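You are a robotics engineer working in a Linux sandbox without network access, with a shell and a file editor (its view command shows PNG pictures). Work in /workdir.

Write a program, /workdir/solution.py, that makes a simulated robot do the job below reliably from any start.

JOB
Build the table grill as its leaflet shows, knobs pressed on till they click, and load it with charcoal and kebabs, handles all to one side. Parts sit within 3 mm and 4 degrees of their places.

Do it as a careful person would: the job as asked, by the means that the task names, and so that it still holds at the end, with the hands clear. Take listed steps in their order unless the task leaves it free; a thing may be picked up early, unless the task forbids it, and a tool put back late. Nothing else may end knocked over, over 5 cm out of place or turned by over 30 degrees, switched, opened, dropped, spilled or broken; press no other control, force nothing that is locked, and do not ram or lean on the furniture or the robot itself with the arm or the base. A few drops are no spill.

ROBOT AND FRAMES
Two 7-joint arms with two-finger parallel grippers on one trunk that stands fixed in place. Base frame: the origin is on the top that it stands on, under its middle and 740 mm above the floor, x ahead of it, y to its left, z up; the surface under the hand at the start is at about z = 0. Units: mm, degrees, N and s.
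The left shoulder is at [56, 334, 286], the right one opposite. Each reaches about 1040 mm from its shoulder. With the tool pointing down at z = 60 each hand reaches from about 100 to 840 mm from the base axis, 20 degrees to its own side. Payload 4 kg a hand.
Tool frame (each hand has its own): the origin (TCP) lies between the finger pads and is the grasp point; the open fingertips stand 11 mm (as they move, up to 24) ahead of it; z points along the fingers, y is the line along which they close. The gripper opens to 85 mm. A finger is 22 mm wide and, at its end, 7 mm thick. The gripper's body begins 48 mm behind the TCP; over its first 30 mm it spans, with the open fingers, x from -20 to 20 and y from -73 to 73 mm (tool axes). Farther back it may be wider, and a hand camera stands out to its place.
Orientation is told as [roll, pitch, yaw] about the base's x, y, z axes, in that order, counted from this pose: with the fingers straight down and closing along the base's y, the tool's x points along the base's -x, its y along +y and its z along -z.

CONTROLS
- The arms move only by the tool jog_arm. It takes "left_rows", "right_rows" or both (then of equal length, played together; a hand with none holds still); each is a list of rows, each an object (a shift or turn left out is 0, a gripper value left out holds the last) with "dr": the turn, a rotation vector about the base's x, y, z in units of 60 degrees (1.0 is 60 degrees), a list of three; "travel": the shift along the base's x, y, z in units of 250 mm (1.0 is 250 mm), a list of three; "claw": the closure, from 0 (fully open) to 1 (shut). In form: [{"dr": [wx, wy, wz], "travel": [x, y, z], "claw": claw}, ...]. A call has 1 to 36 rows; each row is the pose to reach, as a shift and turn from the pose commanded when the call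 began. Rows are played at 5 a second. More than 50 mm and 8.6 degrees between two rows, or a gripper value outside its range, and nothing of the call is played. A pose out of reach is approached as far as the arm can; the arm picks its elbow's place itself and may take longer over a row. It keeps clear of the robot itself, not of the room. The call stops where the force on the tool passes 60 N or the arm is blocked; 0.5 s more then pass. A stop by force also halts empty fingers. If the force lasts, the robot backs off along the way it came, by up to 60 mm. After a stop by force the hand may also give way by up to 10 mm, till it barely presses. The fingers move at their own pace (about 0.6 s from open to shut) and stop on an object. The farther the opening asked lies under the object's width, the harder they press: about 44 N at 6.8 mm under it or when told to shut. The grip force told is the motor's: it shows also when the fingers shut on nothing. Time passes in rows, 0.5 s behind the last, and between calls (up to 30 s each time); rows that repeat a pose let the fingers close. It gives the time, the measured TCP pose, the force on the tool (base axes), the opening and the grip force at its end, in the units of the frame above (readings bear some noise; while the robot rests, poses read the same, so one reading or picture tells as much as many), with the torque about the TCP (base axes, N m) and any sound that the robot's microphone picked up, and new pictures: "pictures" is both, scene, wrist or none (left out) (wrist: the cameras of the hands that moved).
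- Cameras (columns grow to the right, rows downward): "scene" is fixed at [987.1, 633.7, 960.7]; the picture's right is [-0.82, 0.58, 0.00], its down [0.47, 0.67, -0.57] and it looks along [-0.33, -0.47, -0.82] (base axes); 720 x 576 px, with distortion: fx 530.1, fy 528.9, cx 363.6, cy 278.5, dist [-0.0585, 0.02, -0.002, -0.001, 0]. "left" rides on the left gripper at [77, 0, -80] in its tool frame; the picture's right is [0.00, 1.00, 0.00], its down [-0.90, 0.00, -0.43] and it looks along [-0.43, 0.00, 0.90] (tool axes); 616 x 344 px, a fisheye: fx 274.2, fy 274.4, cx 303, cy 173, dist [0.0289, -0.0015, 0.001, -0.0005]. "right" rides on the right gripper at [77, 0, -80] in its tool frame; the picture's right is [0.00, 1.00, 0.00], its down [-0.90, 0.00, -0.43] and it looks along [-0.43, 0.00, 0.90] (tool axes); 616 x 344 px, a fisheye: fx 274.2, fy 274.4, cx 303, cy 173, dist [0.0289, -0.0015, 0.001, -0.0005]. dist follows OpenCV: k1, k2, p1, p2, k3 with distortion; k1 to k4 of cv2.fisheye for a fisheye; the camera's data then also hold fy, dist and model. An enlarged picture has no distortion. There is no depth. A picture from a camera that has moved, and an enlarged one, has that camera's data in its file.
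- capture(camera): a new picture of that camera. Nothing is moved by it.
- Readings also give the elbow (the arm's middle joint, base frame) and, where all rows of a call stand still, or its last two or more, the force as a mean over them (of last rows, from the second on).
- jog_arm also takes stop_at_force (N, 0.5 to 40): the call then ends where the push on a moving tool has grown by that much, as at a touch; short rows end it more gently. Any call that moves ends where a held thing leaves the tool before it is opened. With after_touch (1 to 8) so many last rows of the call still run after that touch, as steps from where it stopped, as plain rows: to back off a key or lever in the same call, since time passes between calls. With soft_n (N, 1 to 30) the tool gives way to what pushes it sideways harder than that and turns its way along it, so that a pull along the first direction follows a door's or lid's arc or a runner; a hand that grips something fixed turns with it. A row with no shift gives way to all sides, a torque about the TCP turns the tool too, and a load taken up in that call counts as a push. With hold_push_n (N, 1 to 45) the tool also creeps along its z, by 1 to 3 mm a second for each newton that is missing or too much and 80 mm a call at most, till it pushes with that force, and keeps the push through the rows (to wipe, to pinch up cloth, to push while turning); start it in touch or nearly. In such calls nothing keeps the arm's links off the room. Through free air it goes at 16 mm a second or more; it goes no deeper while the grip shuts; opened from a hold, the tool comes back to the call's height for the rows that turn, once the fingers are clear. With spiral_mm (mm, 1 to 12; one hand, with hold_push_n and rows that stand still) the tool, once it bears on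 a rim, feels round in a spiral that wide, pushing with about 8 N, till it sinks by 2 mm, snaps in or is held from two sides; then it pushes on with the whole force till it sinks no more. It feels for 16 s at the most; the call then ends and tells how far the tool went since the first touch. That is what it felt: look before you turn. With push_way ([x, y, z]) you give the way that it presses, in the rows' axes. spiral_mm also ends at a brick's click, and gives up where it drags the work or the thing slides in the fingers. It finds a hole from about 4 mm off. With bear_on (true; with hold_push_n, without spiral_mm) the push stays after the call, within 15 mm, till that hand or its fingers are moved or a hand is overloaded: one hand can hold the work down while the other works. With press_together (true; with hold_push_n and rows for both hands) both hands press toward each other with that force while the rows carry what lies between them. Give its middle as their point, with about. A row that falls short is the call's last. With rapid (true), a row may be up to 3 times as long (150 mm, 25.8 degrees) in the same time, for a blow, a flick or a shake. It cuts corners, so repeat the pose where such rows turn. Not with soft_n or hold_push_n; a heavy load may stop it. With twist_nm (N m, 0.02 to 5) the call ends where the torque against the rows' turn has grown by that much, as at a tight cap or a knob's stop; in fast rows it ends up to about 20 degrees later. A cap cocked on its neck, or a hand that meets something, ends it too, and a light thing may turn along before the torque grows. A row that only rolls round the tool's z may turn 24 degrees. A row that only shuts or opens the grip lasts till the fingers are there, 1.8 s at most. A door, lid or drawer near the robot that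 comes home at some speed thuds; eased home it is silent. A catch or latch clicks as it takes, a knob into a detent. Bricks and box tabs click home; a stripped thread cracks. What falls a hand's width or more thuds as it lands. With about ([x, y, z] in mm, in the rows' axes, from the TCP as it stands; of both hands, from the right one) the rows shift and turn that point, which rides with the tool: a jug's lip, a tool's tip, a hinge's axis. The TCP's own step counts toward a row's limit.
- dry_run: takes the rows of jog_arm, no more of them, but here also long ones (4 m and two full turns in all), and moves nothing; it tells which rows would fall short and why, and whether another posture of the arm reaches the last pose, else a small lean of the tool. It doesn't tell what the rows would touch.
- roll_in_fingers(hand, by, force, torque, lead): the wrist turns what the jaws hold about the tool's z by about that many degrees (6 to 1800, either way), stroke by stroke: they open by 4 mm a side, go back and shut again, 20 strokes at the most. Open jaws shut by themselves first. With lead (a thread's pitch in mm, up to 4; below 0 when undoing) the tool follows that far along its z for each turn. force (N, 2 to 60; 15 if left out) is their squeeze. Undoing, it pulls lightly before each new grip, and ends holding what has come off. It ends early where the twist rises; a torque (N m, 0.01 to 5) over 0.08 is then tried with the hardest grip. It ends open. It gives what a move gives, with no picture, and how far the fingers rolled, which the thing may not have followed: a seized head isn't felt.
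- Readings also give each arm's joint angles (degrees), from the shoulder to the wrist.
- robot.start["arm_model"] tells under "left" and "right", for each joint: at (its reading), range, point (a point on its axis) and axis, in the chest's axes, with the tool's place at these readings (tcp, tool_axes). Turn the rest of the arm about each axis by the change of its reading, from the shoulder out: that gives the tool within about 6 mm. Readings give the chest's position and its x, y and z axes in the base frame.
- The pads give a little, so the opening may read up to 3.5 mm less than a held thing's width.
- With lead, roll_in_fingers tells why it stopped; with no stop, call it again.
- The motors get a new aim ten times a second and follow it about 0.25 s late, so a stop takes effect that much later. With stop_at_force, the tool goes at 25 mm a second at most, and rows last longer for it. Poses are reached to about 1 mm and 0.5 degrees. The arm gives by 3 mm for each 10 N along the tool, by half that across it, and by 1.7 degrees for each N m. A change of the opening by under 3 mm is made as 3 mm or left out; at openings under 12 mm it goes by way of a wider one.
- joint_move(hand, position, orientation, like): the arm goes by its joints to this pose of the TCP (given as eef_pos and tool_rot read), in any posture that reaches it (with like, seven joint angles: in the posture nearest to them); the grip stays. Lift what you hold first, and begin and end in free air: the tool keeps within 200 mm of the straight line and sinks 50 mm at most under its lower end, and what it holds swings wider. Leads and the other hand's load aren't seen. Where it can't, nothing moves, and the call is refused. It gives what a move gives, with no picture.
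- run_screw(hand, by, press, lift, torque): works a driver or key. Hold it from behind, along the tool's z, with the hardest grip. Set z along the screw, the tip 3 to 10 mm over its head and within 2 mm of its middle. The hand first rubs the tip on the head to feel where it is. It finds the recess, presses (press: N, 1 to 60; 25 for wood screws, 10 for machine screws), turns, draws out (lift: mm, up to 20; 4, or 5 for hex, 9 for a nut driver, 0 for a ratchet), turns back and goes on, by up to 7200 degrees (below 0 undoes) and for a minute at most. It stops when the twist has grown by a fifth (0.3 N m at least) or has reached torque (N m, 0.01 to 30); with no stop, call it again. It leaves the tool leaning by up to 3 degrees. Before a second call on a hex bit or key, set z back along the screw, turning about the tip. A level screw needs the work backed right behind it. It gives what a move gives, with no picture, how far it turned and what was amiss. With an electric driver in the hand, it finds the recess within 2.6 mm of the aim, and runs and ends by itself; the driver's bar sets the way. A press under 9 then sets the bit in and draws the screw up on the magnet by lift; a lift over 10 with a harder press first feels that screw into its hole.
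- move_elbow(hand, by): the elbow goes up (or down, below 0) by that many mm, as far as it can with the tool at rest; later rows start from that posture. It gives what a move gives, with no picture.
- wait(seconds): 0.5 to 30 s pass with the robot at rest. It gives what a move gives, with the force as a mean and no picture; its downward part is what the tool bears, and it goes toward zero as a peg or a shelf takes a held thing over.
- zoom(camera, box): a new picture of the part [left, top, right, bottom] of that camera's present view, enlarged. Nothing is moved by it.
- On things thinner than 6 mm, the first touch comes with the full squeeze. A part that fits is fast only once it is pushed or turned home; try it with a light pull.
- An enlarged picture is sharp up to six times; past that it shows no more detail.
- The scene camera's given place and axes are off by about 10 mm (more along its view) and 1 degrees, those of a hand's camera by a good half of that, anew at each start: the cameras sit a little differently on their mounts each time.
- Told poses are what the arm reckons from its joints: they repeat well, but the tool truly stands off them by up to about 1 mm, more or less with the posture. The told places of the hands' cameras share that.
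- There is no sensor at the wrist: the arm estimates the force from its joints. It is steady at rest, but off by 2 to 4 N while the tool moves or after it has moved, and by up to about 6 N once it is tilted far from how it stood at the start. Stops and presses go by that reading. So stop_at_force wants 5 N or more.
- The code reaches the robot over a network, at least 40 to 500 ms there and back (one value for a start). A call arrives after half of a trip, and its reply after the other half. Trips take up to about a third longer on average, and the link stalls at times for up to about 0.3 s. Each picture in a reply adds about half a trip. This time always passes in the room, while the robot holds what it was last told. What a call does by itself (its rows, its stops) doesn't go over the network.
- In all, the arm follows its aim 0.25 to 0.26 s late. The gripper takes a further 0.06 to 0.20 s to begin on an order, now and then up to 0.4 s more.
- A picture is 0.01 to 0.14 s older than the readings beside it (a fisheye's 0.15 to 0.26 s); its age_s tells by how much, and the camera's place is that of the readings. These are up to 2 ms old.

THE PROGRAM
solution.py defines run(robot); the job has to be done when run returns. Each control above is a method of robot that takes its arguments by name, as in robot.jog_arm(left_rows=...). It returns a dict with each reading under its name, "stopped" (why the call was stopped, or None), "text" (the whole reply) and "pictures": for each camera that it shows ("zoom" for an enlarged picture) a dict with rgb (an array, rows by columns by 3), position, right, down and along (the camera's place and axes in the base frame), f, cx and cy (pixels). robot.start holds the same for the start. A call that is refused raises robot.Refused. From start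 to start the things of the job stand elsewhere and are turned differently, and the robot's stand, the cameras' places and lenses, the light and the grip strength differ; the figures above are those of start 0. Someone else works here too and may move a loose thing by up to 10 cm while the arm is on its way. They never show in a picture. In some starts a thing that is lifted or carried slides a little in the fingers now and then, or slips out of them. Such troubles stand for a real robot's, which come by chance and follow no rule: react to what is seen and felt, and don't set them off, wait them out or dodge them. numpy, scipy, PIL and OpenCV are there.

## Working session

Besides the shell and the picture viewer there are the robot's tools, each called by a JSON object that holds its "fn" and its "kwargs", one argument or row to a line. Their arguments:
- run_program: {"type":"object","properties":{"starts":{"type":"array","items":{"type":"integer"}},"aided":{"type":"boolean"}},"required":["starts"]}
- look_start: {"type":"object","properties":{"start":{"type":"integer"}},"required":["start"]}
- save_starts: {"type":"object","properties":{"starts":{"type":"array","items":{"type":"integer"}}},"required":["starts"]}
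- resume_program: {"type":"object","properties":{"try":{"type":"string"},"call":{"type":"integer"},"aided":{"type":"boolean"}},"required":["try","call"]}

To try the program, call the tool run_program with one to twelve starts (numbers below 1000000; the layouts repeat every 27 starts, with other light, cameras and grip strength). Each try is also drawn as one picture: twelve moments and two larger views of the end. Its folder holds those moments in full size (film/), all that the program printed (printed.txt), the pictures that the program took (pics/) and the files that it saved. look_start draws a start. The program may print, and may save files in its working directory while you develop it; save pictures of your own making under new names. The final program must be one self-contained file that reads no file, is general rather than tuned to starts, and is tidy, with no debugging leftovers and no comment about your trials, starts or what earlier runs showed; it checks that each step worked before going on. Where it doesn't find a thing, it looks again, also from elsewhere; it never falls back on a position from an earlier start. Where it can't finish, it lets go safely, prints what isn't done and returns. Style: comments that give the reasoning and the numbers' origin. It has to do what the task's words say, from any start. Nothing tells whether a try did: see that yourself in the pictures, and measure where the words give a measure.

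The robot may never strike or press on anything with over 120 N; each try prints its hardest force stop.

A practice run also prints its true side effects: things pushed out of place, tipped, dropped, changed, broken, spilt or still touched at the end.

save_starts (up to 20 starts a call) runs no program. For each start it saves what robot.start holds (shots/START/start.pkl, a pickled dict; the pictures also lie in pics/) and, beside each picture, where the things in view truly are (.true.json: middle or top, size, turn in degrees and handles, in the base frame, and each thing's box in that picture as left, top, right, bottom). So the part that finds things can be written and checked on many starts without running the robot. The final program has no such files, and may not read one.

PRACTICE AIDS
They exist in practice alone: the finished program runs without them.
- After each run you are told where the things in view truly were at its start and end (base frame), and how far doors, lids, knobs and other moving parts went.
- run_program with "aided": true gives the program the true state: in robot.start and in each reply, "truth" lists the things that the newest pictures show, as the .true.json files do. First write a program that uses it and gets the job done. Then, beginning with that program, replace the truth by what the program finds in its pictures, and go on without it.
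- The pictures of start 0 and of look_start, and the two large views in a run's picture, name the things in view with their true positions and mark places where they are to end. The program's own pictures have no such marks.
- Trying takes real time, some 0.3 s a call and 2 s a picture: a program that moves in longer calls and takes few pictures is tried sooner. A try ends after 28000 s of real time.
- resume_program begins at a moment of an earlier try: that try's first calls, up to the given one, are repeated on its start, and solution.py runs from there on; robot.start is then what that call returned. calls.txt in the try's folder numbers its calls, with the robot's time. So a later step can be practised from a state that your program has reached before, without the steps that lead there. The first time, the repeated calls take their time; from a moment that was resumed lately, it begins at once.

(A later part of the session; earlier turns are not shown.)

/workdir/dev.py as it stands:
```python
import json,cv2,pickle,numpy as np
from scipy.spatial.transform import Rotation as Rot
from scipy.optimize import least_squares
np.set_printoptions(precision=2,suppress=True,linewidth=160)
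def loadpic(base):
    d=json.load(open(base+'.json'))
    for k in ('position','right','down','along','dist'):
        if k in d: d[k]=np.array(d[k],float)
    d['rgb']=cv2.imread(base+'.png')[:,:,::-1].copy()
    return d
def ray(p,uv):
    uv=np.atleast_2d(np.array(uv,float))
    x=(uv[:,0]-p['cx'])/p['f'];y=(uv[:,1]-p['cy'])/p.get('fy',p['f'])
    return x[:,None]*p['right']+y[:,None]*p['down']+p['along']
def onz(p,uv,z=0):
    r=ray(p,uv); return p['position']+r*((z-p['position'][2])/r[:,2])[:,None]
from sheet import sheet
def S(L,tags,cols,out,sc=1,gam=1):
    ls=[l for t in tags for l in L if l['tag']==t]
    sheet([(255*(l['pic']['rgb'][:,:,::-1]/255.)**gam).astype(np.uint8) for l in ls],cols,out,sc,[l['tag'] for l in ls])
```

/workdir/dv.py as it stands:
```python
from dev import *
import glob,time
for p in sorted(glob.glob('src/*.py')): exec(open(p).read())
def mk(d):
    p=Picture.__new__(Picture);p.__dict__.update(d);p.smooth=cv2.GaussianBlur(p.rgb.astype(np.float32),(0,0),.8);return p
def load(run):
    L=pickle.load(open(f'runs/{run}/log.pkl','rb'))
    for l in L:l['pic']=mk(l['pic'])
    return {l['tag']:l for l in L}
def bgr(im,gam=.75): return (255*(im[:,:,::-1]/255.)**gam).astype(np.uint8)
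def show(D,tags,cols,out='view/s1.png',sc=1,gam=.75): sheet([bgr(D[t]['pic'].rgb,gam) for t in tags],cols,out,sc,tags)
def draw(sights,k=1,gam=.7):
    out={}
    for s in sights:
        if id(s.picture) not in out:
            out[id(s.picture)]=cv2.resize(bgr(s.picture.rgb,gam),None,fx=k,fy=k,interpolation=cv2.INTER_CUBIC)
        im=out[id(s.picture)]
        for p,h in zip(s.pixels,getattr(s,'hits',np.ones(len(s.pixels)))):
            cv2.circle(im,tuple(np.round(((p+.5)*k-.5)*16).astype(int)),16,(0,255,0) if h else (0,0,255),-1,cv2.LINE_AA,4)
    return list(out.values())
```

View /workdir/view/s1.png

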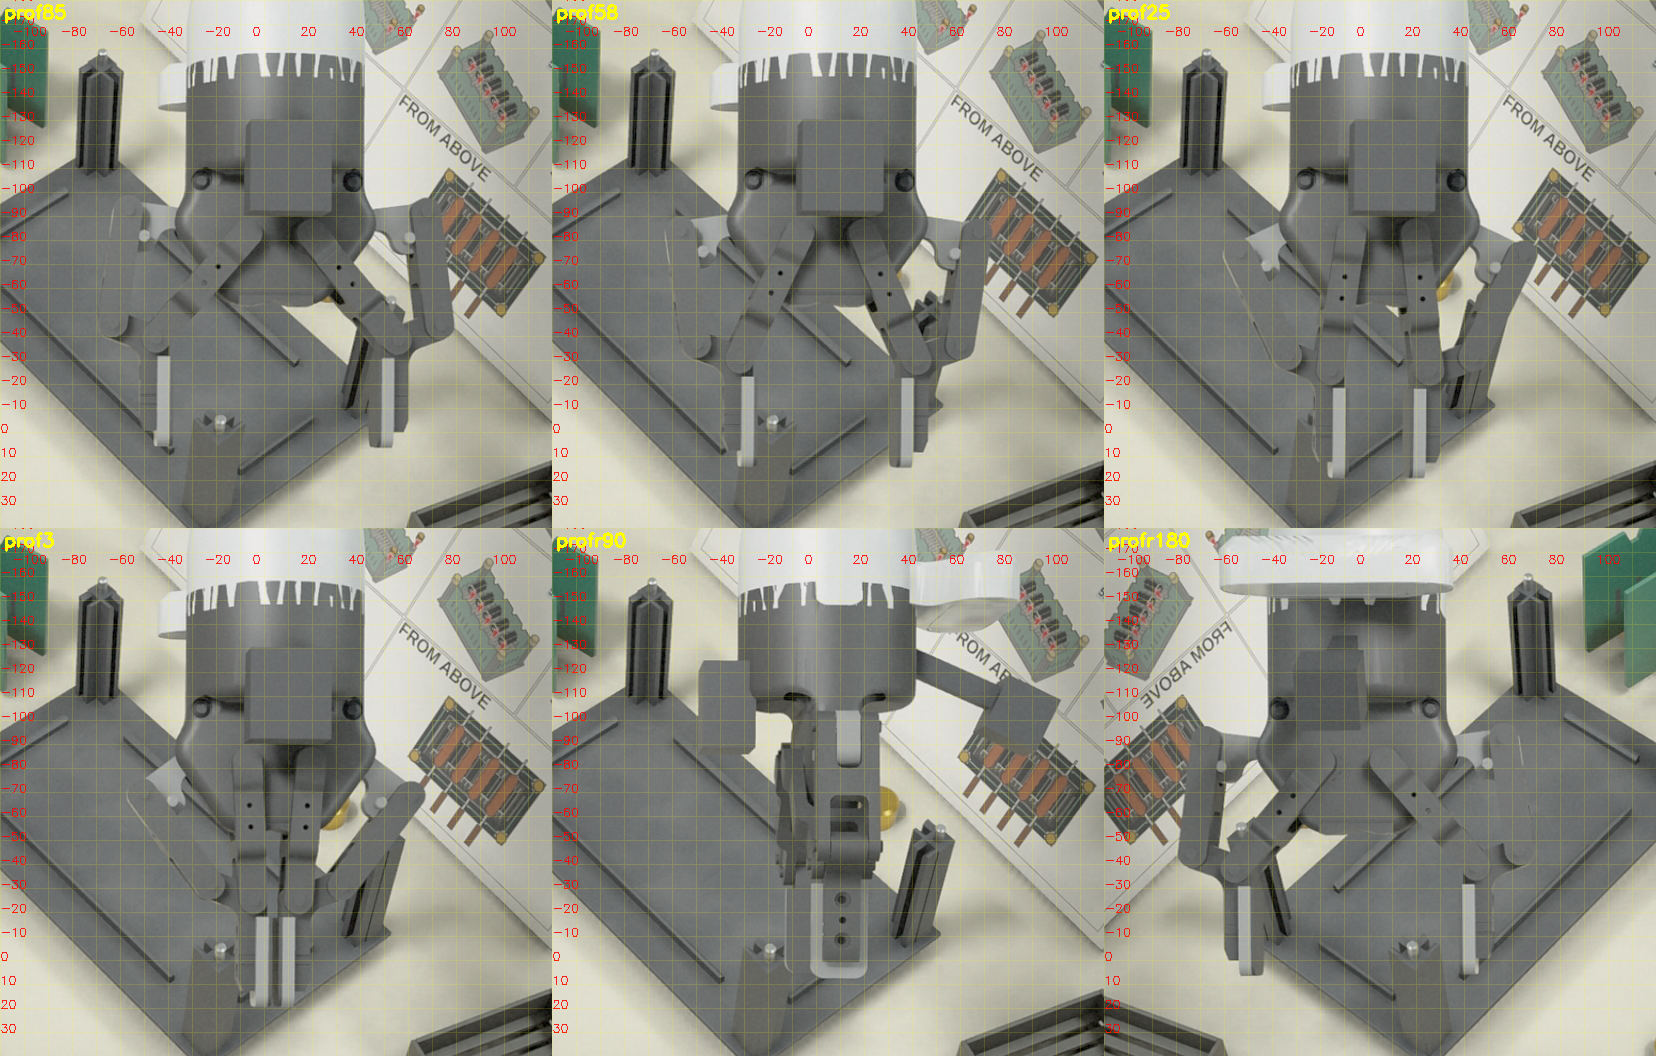

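```bash
cd /workdir; cat > t12.py <<'E'
from dv import *
D=load('006_start0')
show(D,[a+' '+b for a in ('pan','grate','lw1') for b in ('pre','held','scene','set')],4,'view/s1.png',.62)
show(D,[a+' '+b for a in ('sw2','k1','kebab' if 0 else 'keb1') for b in ('pre','held','scene','after')],4,'view/s2.png',.62)
E
python t12.py
```

```text
(no output)
```

View /workdir/view/s1.png

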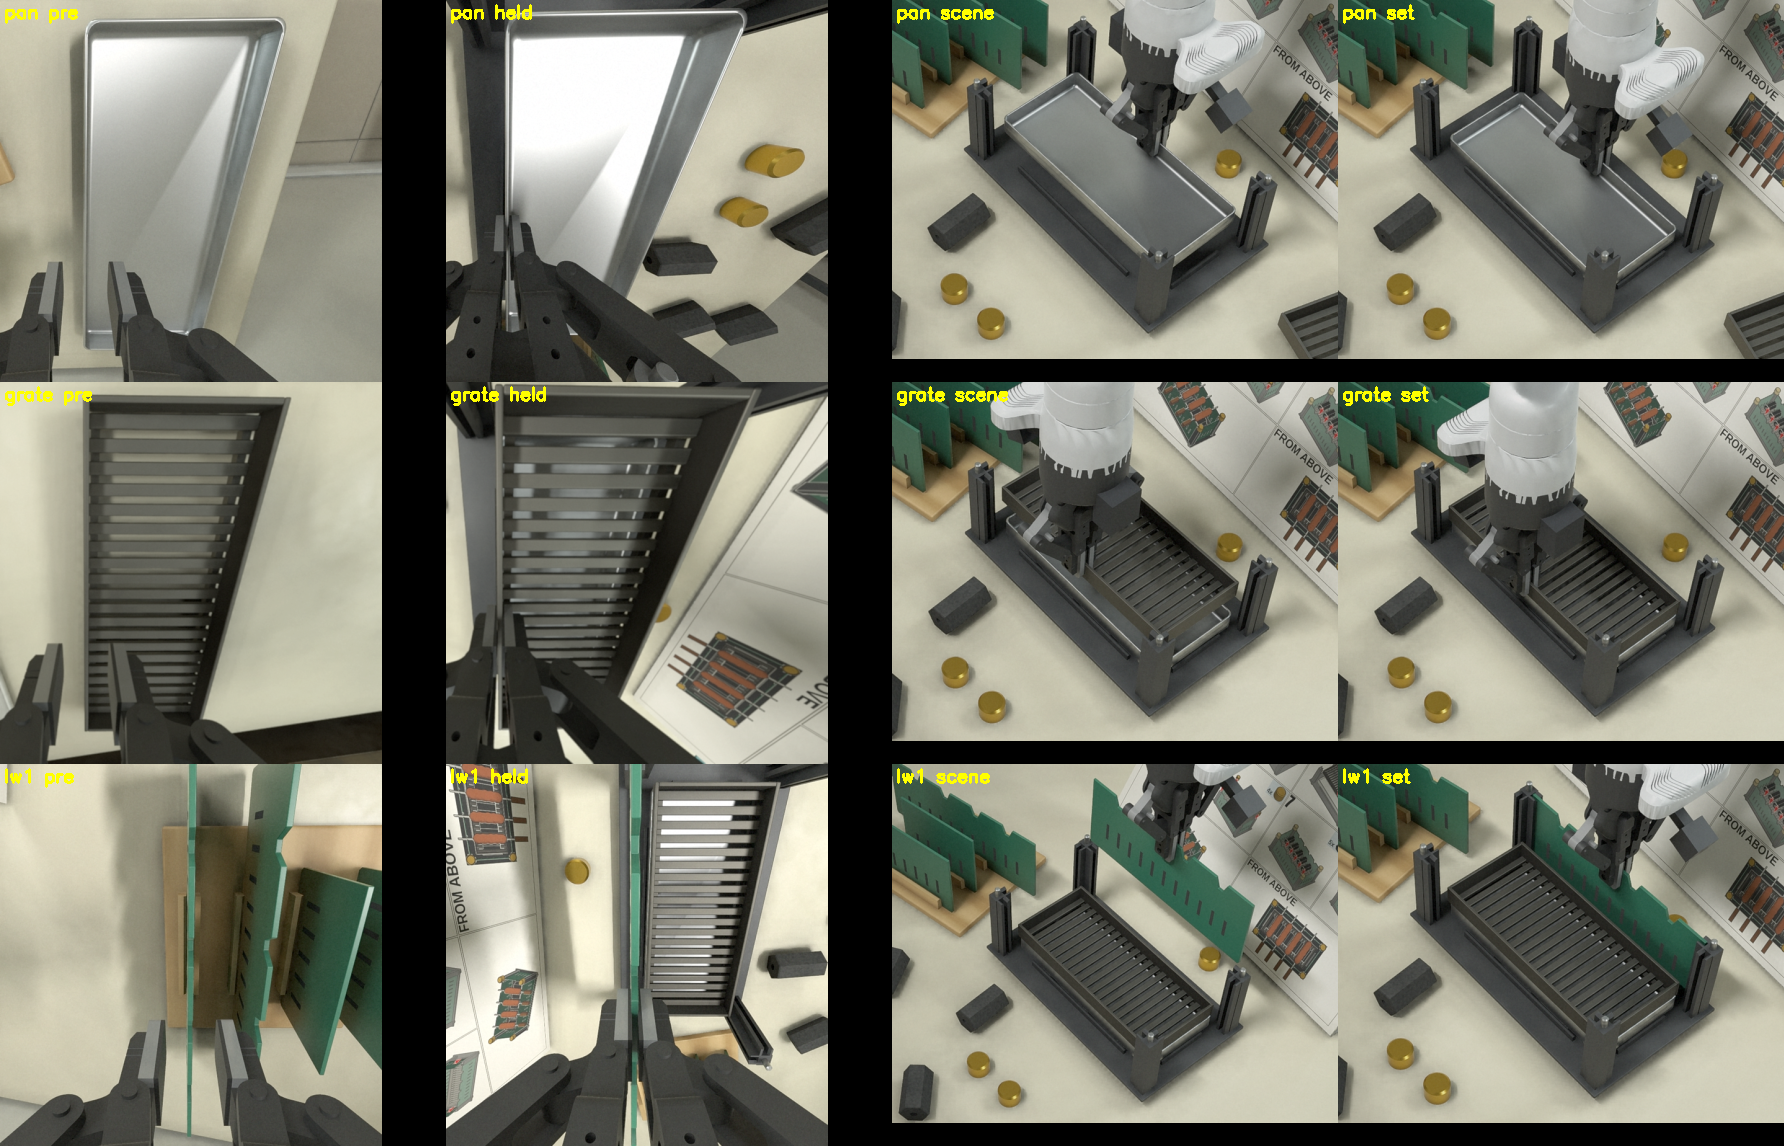

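View /workdir/view/s2.png

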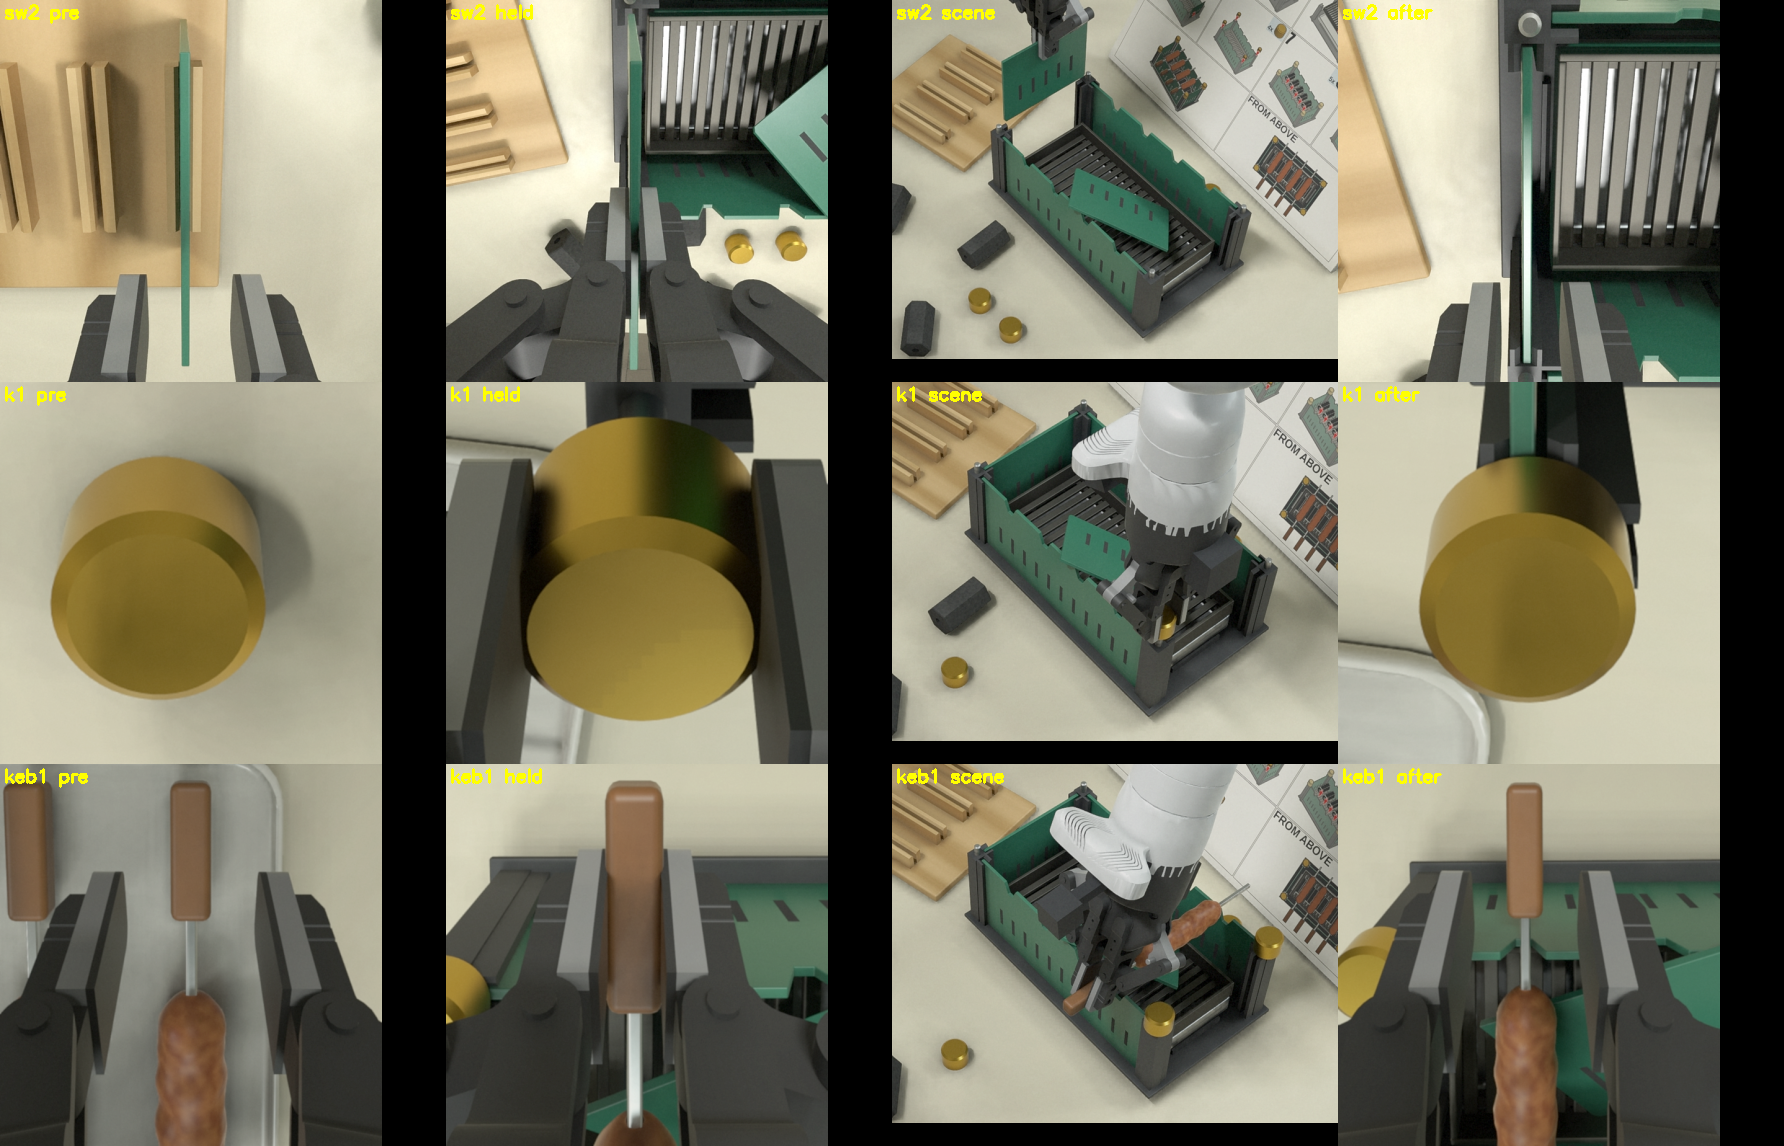

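```bash
cd /workdir; sed -n '104,130p' runs/006_start0/calls.txt | tr '\n' ';'; ls runs/006_start0/pics | grep png | tr '\n' ' '
```

```text
104 154.4 s zoom;105 156.6 s jog_arm;106 157.6 s jog_arm;107 157.7 s zoom;108 161.2 s jog_arm;109 164.4 s jog_arm;110 164.5 s zoom;111 168.7 s jog_arm;112 168.8 s zoom;113 170.5 s jog_arm;114 171.7 s jog_arm;115 171.8 s zoom;116 174.9 s jog_arm;117 175.1 s zoom;118 175.2 s zoom;119 176.1 s jog_arm;120 179.1 s jog_arm;121 179.2 s zoom;122 180.9 s jog_arm;123 182.1 s jog_arm;124 182.2 s zoom;125 186.3 s jog_arm;126 186.4 s zoom;127 188.1 s jog_arm;128 189.8 s jog_arm;129 189.9 s zoom;130 193.6 s jog_arm;000_left.png 000_right.png 000_scene.png 005_zoom.png 007_zoom.png 009_zoom.png 012_zoom.png 014_zoom.png 017_zoom.png 021_zoom.png 024_zoom.png 027_zoom.png 030_zoom.png 031_zoom.png 034_zoom.png 038_zoom.png 042_zoom.png 044_zoom.png 048_zoom.png 051_zoom.png 052_zoom.png 055_zoom.png 059_zoom.png 063_zoom.png 065_zoom.png 069_zoom.png 071_zoom.png 072_zoom.png 076_zoom.png 079_zoom.png 082_zoom.png 085_zoom.png 088_zoom.png 089_zoom.png 093_zoom.png 096_zoom.png 099_zoom.png 102_zoom.png 105_zoom.png 106_zoom.png 109_zoom.png 112_zoom.png 115_zoom.png 118_zoom.png 120_zoom.png 121_zoom.png 125_zoom.png 129_zoom.png 132_zoom.png 135_zoom.png 138_zoom.png 140_zoom.png 141_zoom.png 145_zoom.png 148_zoom.png 150_zoom.png 154_zoom.png 156_zoom.png 157_zoom.png 160_zoom.png 164_zoom.png 166_zoom.png 169_zoom.png 172_zoom.png 173_zoom.png 176_zoom.png 179_zoom.png 181_zoom.png 185_zoom.png 187_zoom.png 188_zoom.png 191_zoom.png 194_zoom.png 197_zoom.png 
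```

```bash
cd /workdir; cat > solution.py <<'E'
import numpy as np
def run(robot):
    print({k:(v if k not in('pictures','arm_model','truth','text') else '...') for k,v in robot.start.items()})
    def dz(d,n=1,claw=None,hold=1,**k):
        rows=[{'travel':[0,0,d*min(i,n)/n/250]} for i in range(1,n+1+hold)]
        if claw is not None:
            for r in rows:r['claw']=claw
        r=robot.jog_arm(left_rows=rows,**k)
        print(d,k,r['left_eef_pos'],r['left_force'],r['left_finger_gap'],r['stopped'],[(a,b) for a,b in r.items() if a not in robot.start and a!='truth'],[l for l in r['text'].split('\n') if l.split(':')[0] not in robot.start and 'mean' not in l])
        return r
    dz(-10,2)
    for i in range(14): dz(-2)
    dz(0,hold_push_n=30,hold=8)
    dz(0,hold_push_n=45,hold=8)
    r=dz(25,10,stop_at_force=8)
    print(r['text'])
E
```

```text
(no output)
```

{"fn": "resume_program", "kwargs": {
  "try": "006_start0",
  "call": 119,
  "aided": true
}}

```text
start 0: the program ran to its end; ended at 199 s after 18 calls; force stops 0; side effects: sigri frame is still touched; sigri knob is still touched; picture: runs/007_start0/film.png
truly, at the start (base frame, mm): black grill frame middle [524.0, 100.0, 60.0], turned 94.0 degrees; steel ash pan middle [761.0, -270.0, 10.0], turned 88.0 degrees; iron coal grate middle [460.0, 417.0, 13.0], turned 78.0 degrees; long grill wall middle [547.0, -181.0, 55.0], turned 106.0 degrees; short grill wall middle [628.0, -158.0, 55.0], turned 106.0 degrees; long grill wall middle [507.0, -192.0, 55.0], turned 106.0 degrees; short grill wall middle [588.0, -170.0, 55.0], turned 106.0 degrees; charcoal briquette middle [805.0, -66.0, 14.0], turned -49.0 degrees; charcoal briquette middle [724.0, -65.0,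 14.0], turned -52.0 degrees; charcoal briquette middle [781.0, 94.0, 14.0], turned -36.0 degrees; charcoal briquette middle [662.0, 40.0, 14.0], turned -80.0 degrees; charcoal briquette middle [800.0, 182.0, 14.0], turned -27.0 degrees; seekh kebab middle [699.0, 337.0, 16.0], turned 86.0 degrees; seekh kebab middle [702.0, 393.0, 16.0], turned 86.0 degrees; seekh kebab middle [706.0, 449.0, 16.0], turned 86.0 degrees; seekh kebab middle [710.0, 505.0, 16.0], turned 86.0 degrees
truly, at the end (base frame, mm): black grill frame middle [524.0, 100.0, 60.0], turned 94.0 degrees; steel ash pan middle [523.0, 100.0, 28.0], turned 94.0 degrees; iron coal grate middle [523.0, 99.0, 45.0], turned 94.0 degrees; long grill wall middle [589.0, 106.0, 63.0], turned 94.0 degrees; short grill wall middle [533.0, -25.0, 63.0], turned -175.0 degrees; long grill wall middle [458.0, 94.0, 63.0], turned 94.0 degrees; short grill wall middle [537.0, 126.0, 80.0], turned 129.0 degrees; charcoal briquette middle [805.0, -66.0, 14.0], turned -49.0 degrees; charcoal briquette middle [724.0, -65.0, 14.0], turned -52.0 degrees; charcoal briquette middle [781.0, 94.0, 14.0], turned -36.0 degrees; charcoal briquette middle [662.0, 40.0, 14.0], turned -80.0 degrees; charcoal briquette middle [800.0, 182.0, 14.0], turned -27.0 degrees; seekh kebab middle [699.0, 337.0, 16.0], turned 86.0 degrees; seekh kebab middle [702.0, 393.0, 16.0], turned 86.0 degrees; seekh kebab middle [706.0, 449.0, 16.0], turned 86.0 degrees; seekh kebab middle [710.0, 505.0, 16.0], turned 86.0 degrees
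_ft_torque': [-0.22, 0.24, -0.05], 'right_finger_gap': 14.8, 'right_grasp_force': 0.0, 'right_joint angles': [19.5, 3.6, 16.1, 89.5, -1.1, 87.5, 116.6], 'right_elbow': [88.0, -326.1, 705.7], "left joints allow a turn about the tool's z of": [150.0, -290.0], 'chest position': [0.0, 0.1, 285.7], 'chest axes': [[1.0, 0.0, 0.0], [0.0, 1.0, 0.0], [0.0, 0.0, 1.0]], 'truth': '...', 'pictures': '...', 'arm_model': '...'}
-10 {} [578.8, 228.5, 147.8] [-0.7, 0.4, 1.4] 23.0 None [] []
-2 {} [578.9, 228.7, 145.5] [-0.4, -0.4, 1.6] 23.0 None [] []
-2 {} [579.0, 228.8, 144.9] [0.4, 0.5, 2.7] 23.0 None [] []
-2 {} [579.1, 228.9, 142.6] [1.7, 2.1, 1.2] 23.0 None [] []
-2 {} [579.2, 228.8, 140.2] [1.9, 2.5, 1.2] 23.0 None [] []
-2 {} [579.1, 228.8, 137.8] [2.1, 2.4, -0.3] 23.0 None [] []
-2 {} [579.2, 228.9, 137.1] [1.5, 2.1, 1.8] 23.0 None [] []
-2 {} [579.3, 228.8, 137.1] [0.1, 2.6, 5.9] 23.0 None [] []
-2 {} [579.3, 228.8, 137.0] [-1.1, 3.1, 9.4] 23.0 None [] []
-2 {} [579.4, 228.8, 137.0] [-2.2, 3.6, 12.7] 23.0 None [] []
-2 {} [579.6, 228.8, 137.0] [-3.2, 4.1, 16.4] 23.0 None [] []
-2 {} [579.9, 228.9, 136.9] [-4.6, 4.4, 20.1] 23.0 None [] []
-2 {} [579.8, 228.9, 136.9] [-4.1, 3.9, 22.7] 23.0 None [] []
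-2 {} [579.8, 228.9, 136.9] [-5.5, 4.5, 26.3] 23.0 None [] []
-2 {} [579.8, 228.9, 136.8] [-6.0, 4.4, 27.9] 23.0 None [] []
0 {'hold_push_n': 30} [579.6, 229.1, 136.0] [-7.6, 5.6, 29.9] 23.0 None [('left_mean force', [-7.36, 5.31, 29.45]), ('right_mean force', [1.41, 0.75, -1.13]), ('heard', 'snap')] ['heard: snap']
0 {'hold_push_n': 45} [579.6, 228.7, 133.6] [-8.4, 6.5, 45.2] 23.0 None [('left_mean force', [-8.97, 6.46, 42.21]), ('right_mean force', [1.4, 0.74, -1.15])] []
25 {'stop_at_force': 8} [579.7, 228.7, 133.6] [2.8, 2.4, 1.9] 23.0 None [] []
t: 199.0
left_eef_pos: [579.7, 228.7, 133.6]
left_tool_rot: [-0.1, -0.2, 94.7]
left_force: [2.8, 2.4, 1.9]
left_ft_torque: [0.15, 0.18, -0.05]
left_finger_gap: 23.0
left_grasp_force: 43.9
left_joint angles: [-13.0, 47.2, -44.6, 82.5, 35.1, 64.6, 47.7]
left_elbow: [355.9, 406.0, 575.1]
right_eef_pos: [398.8, -299.9, 380.0]
right_tool_rot: [-0.3, 0.3, -60.0]
right_force: [1.4, 0.8, -1.2]
right_ft_torque: [-0.2, 0.24, -0.05]
right_finger_gap: 14.8
right_grasp_force: 0.0
right_joint angles: [19.5, 3.6, 16.1, 89.5, -1.1, 87.5, 116.6]
right_elbow: [88.0, -326.1, 705.7]
left joints allow a turn about the tool's z of: [150.0, -290.0]
chest position: [0.0, 0.1, 285.7]
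chest axes: [[1.0, 0.0, 0.0], [0.0, 1.0, 0.0], [0.0, 0.0, 1.0]]
```

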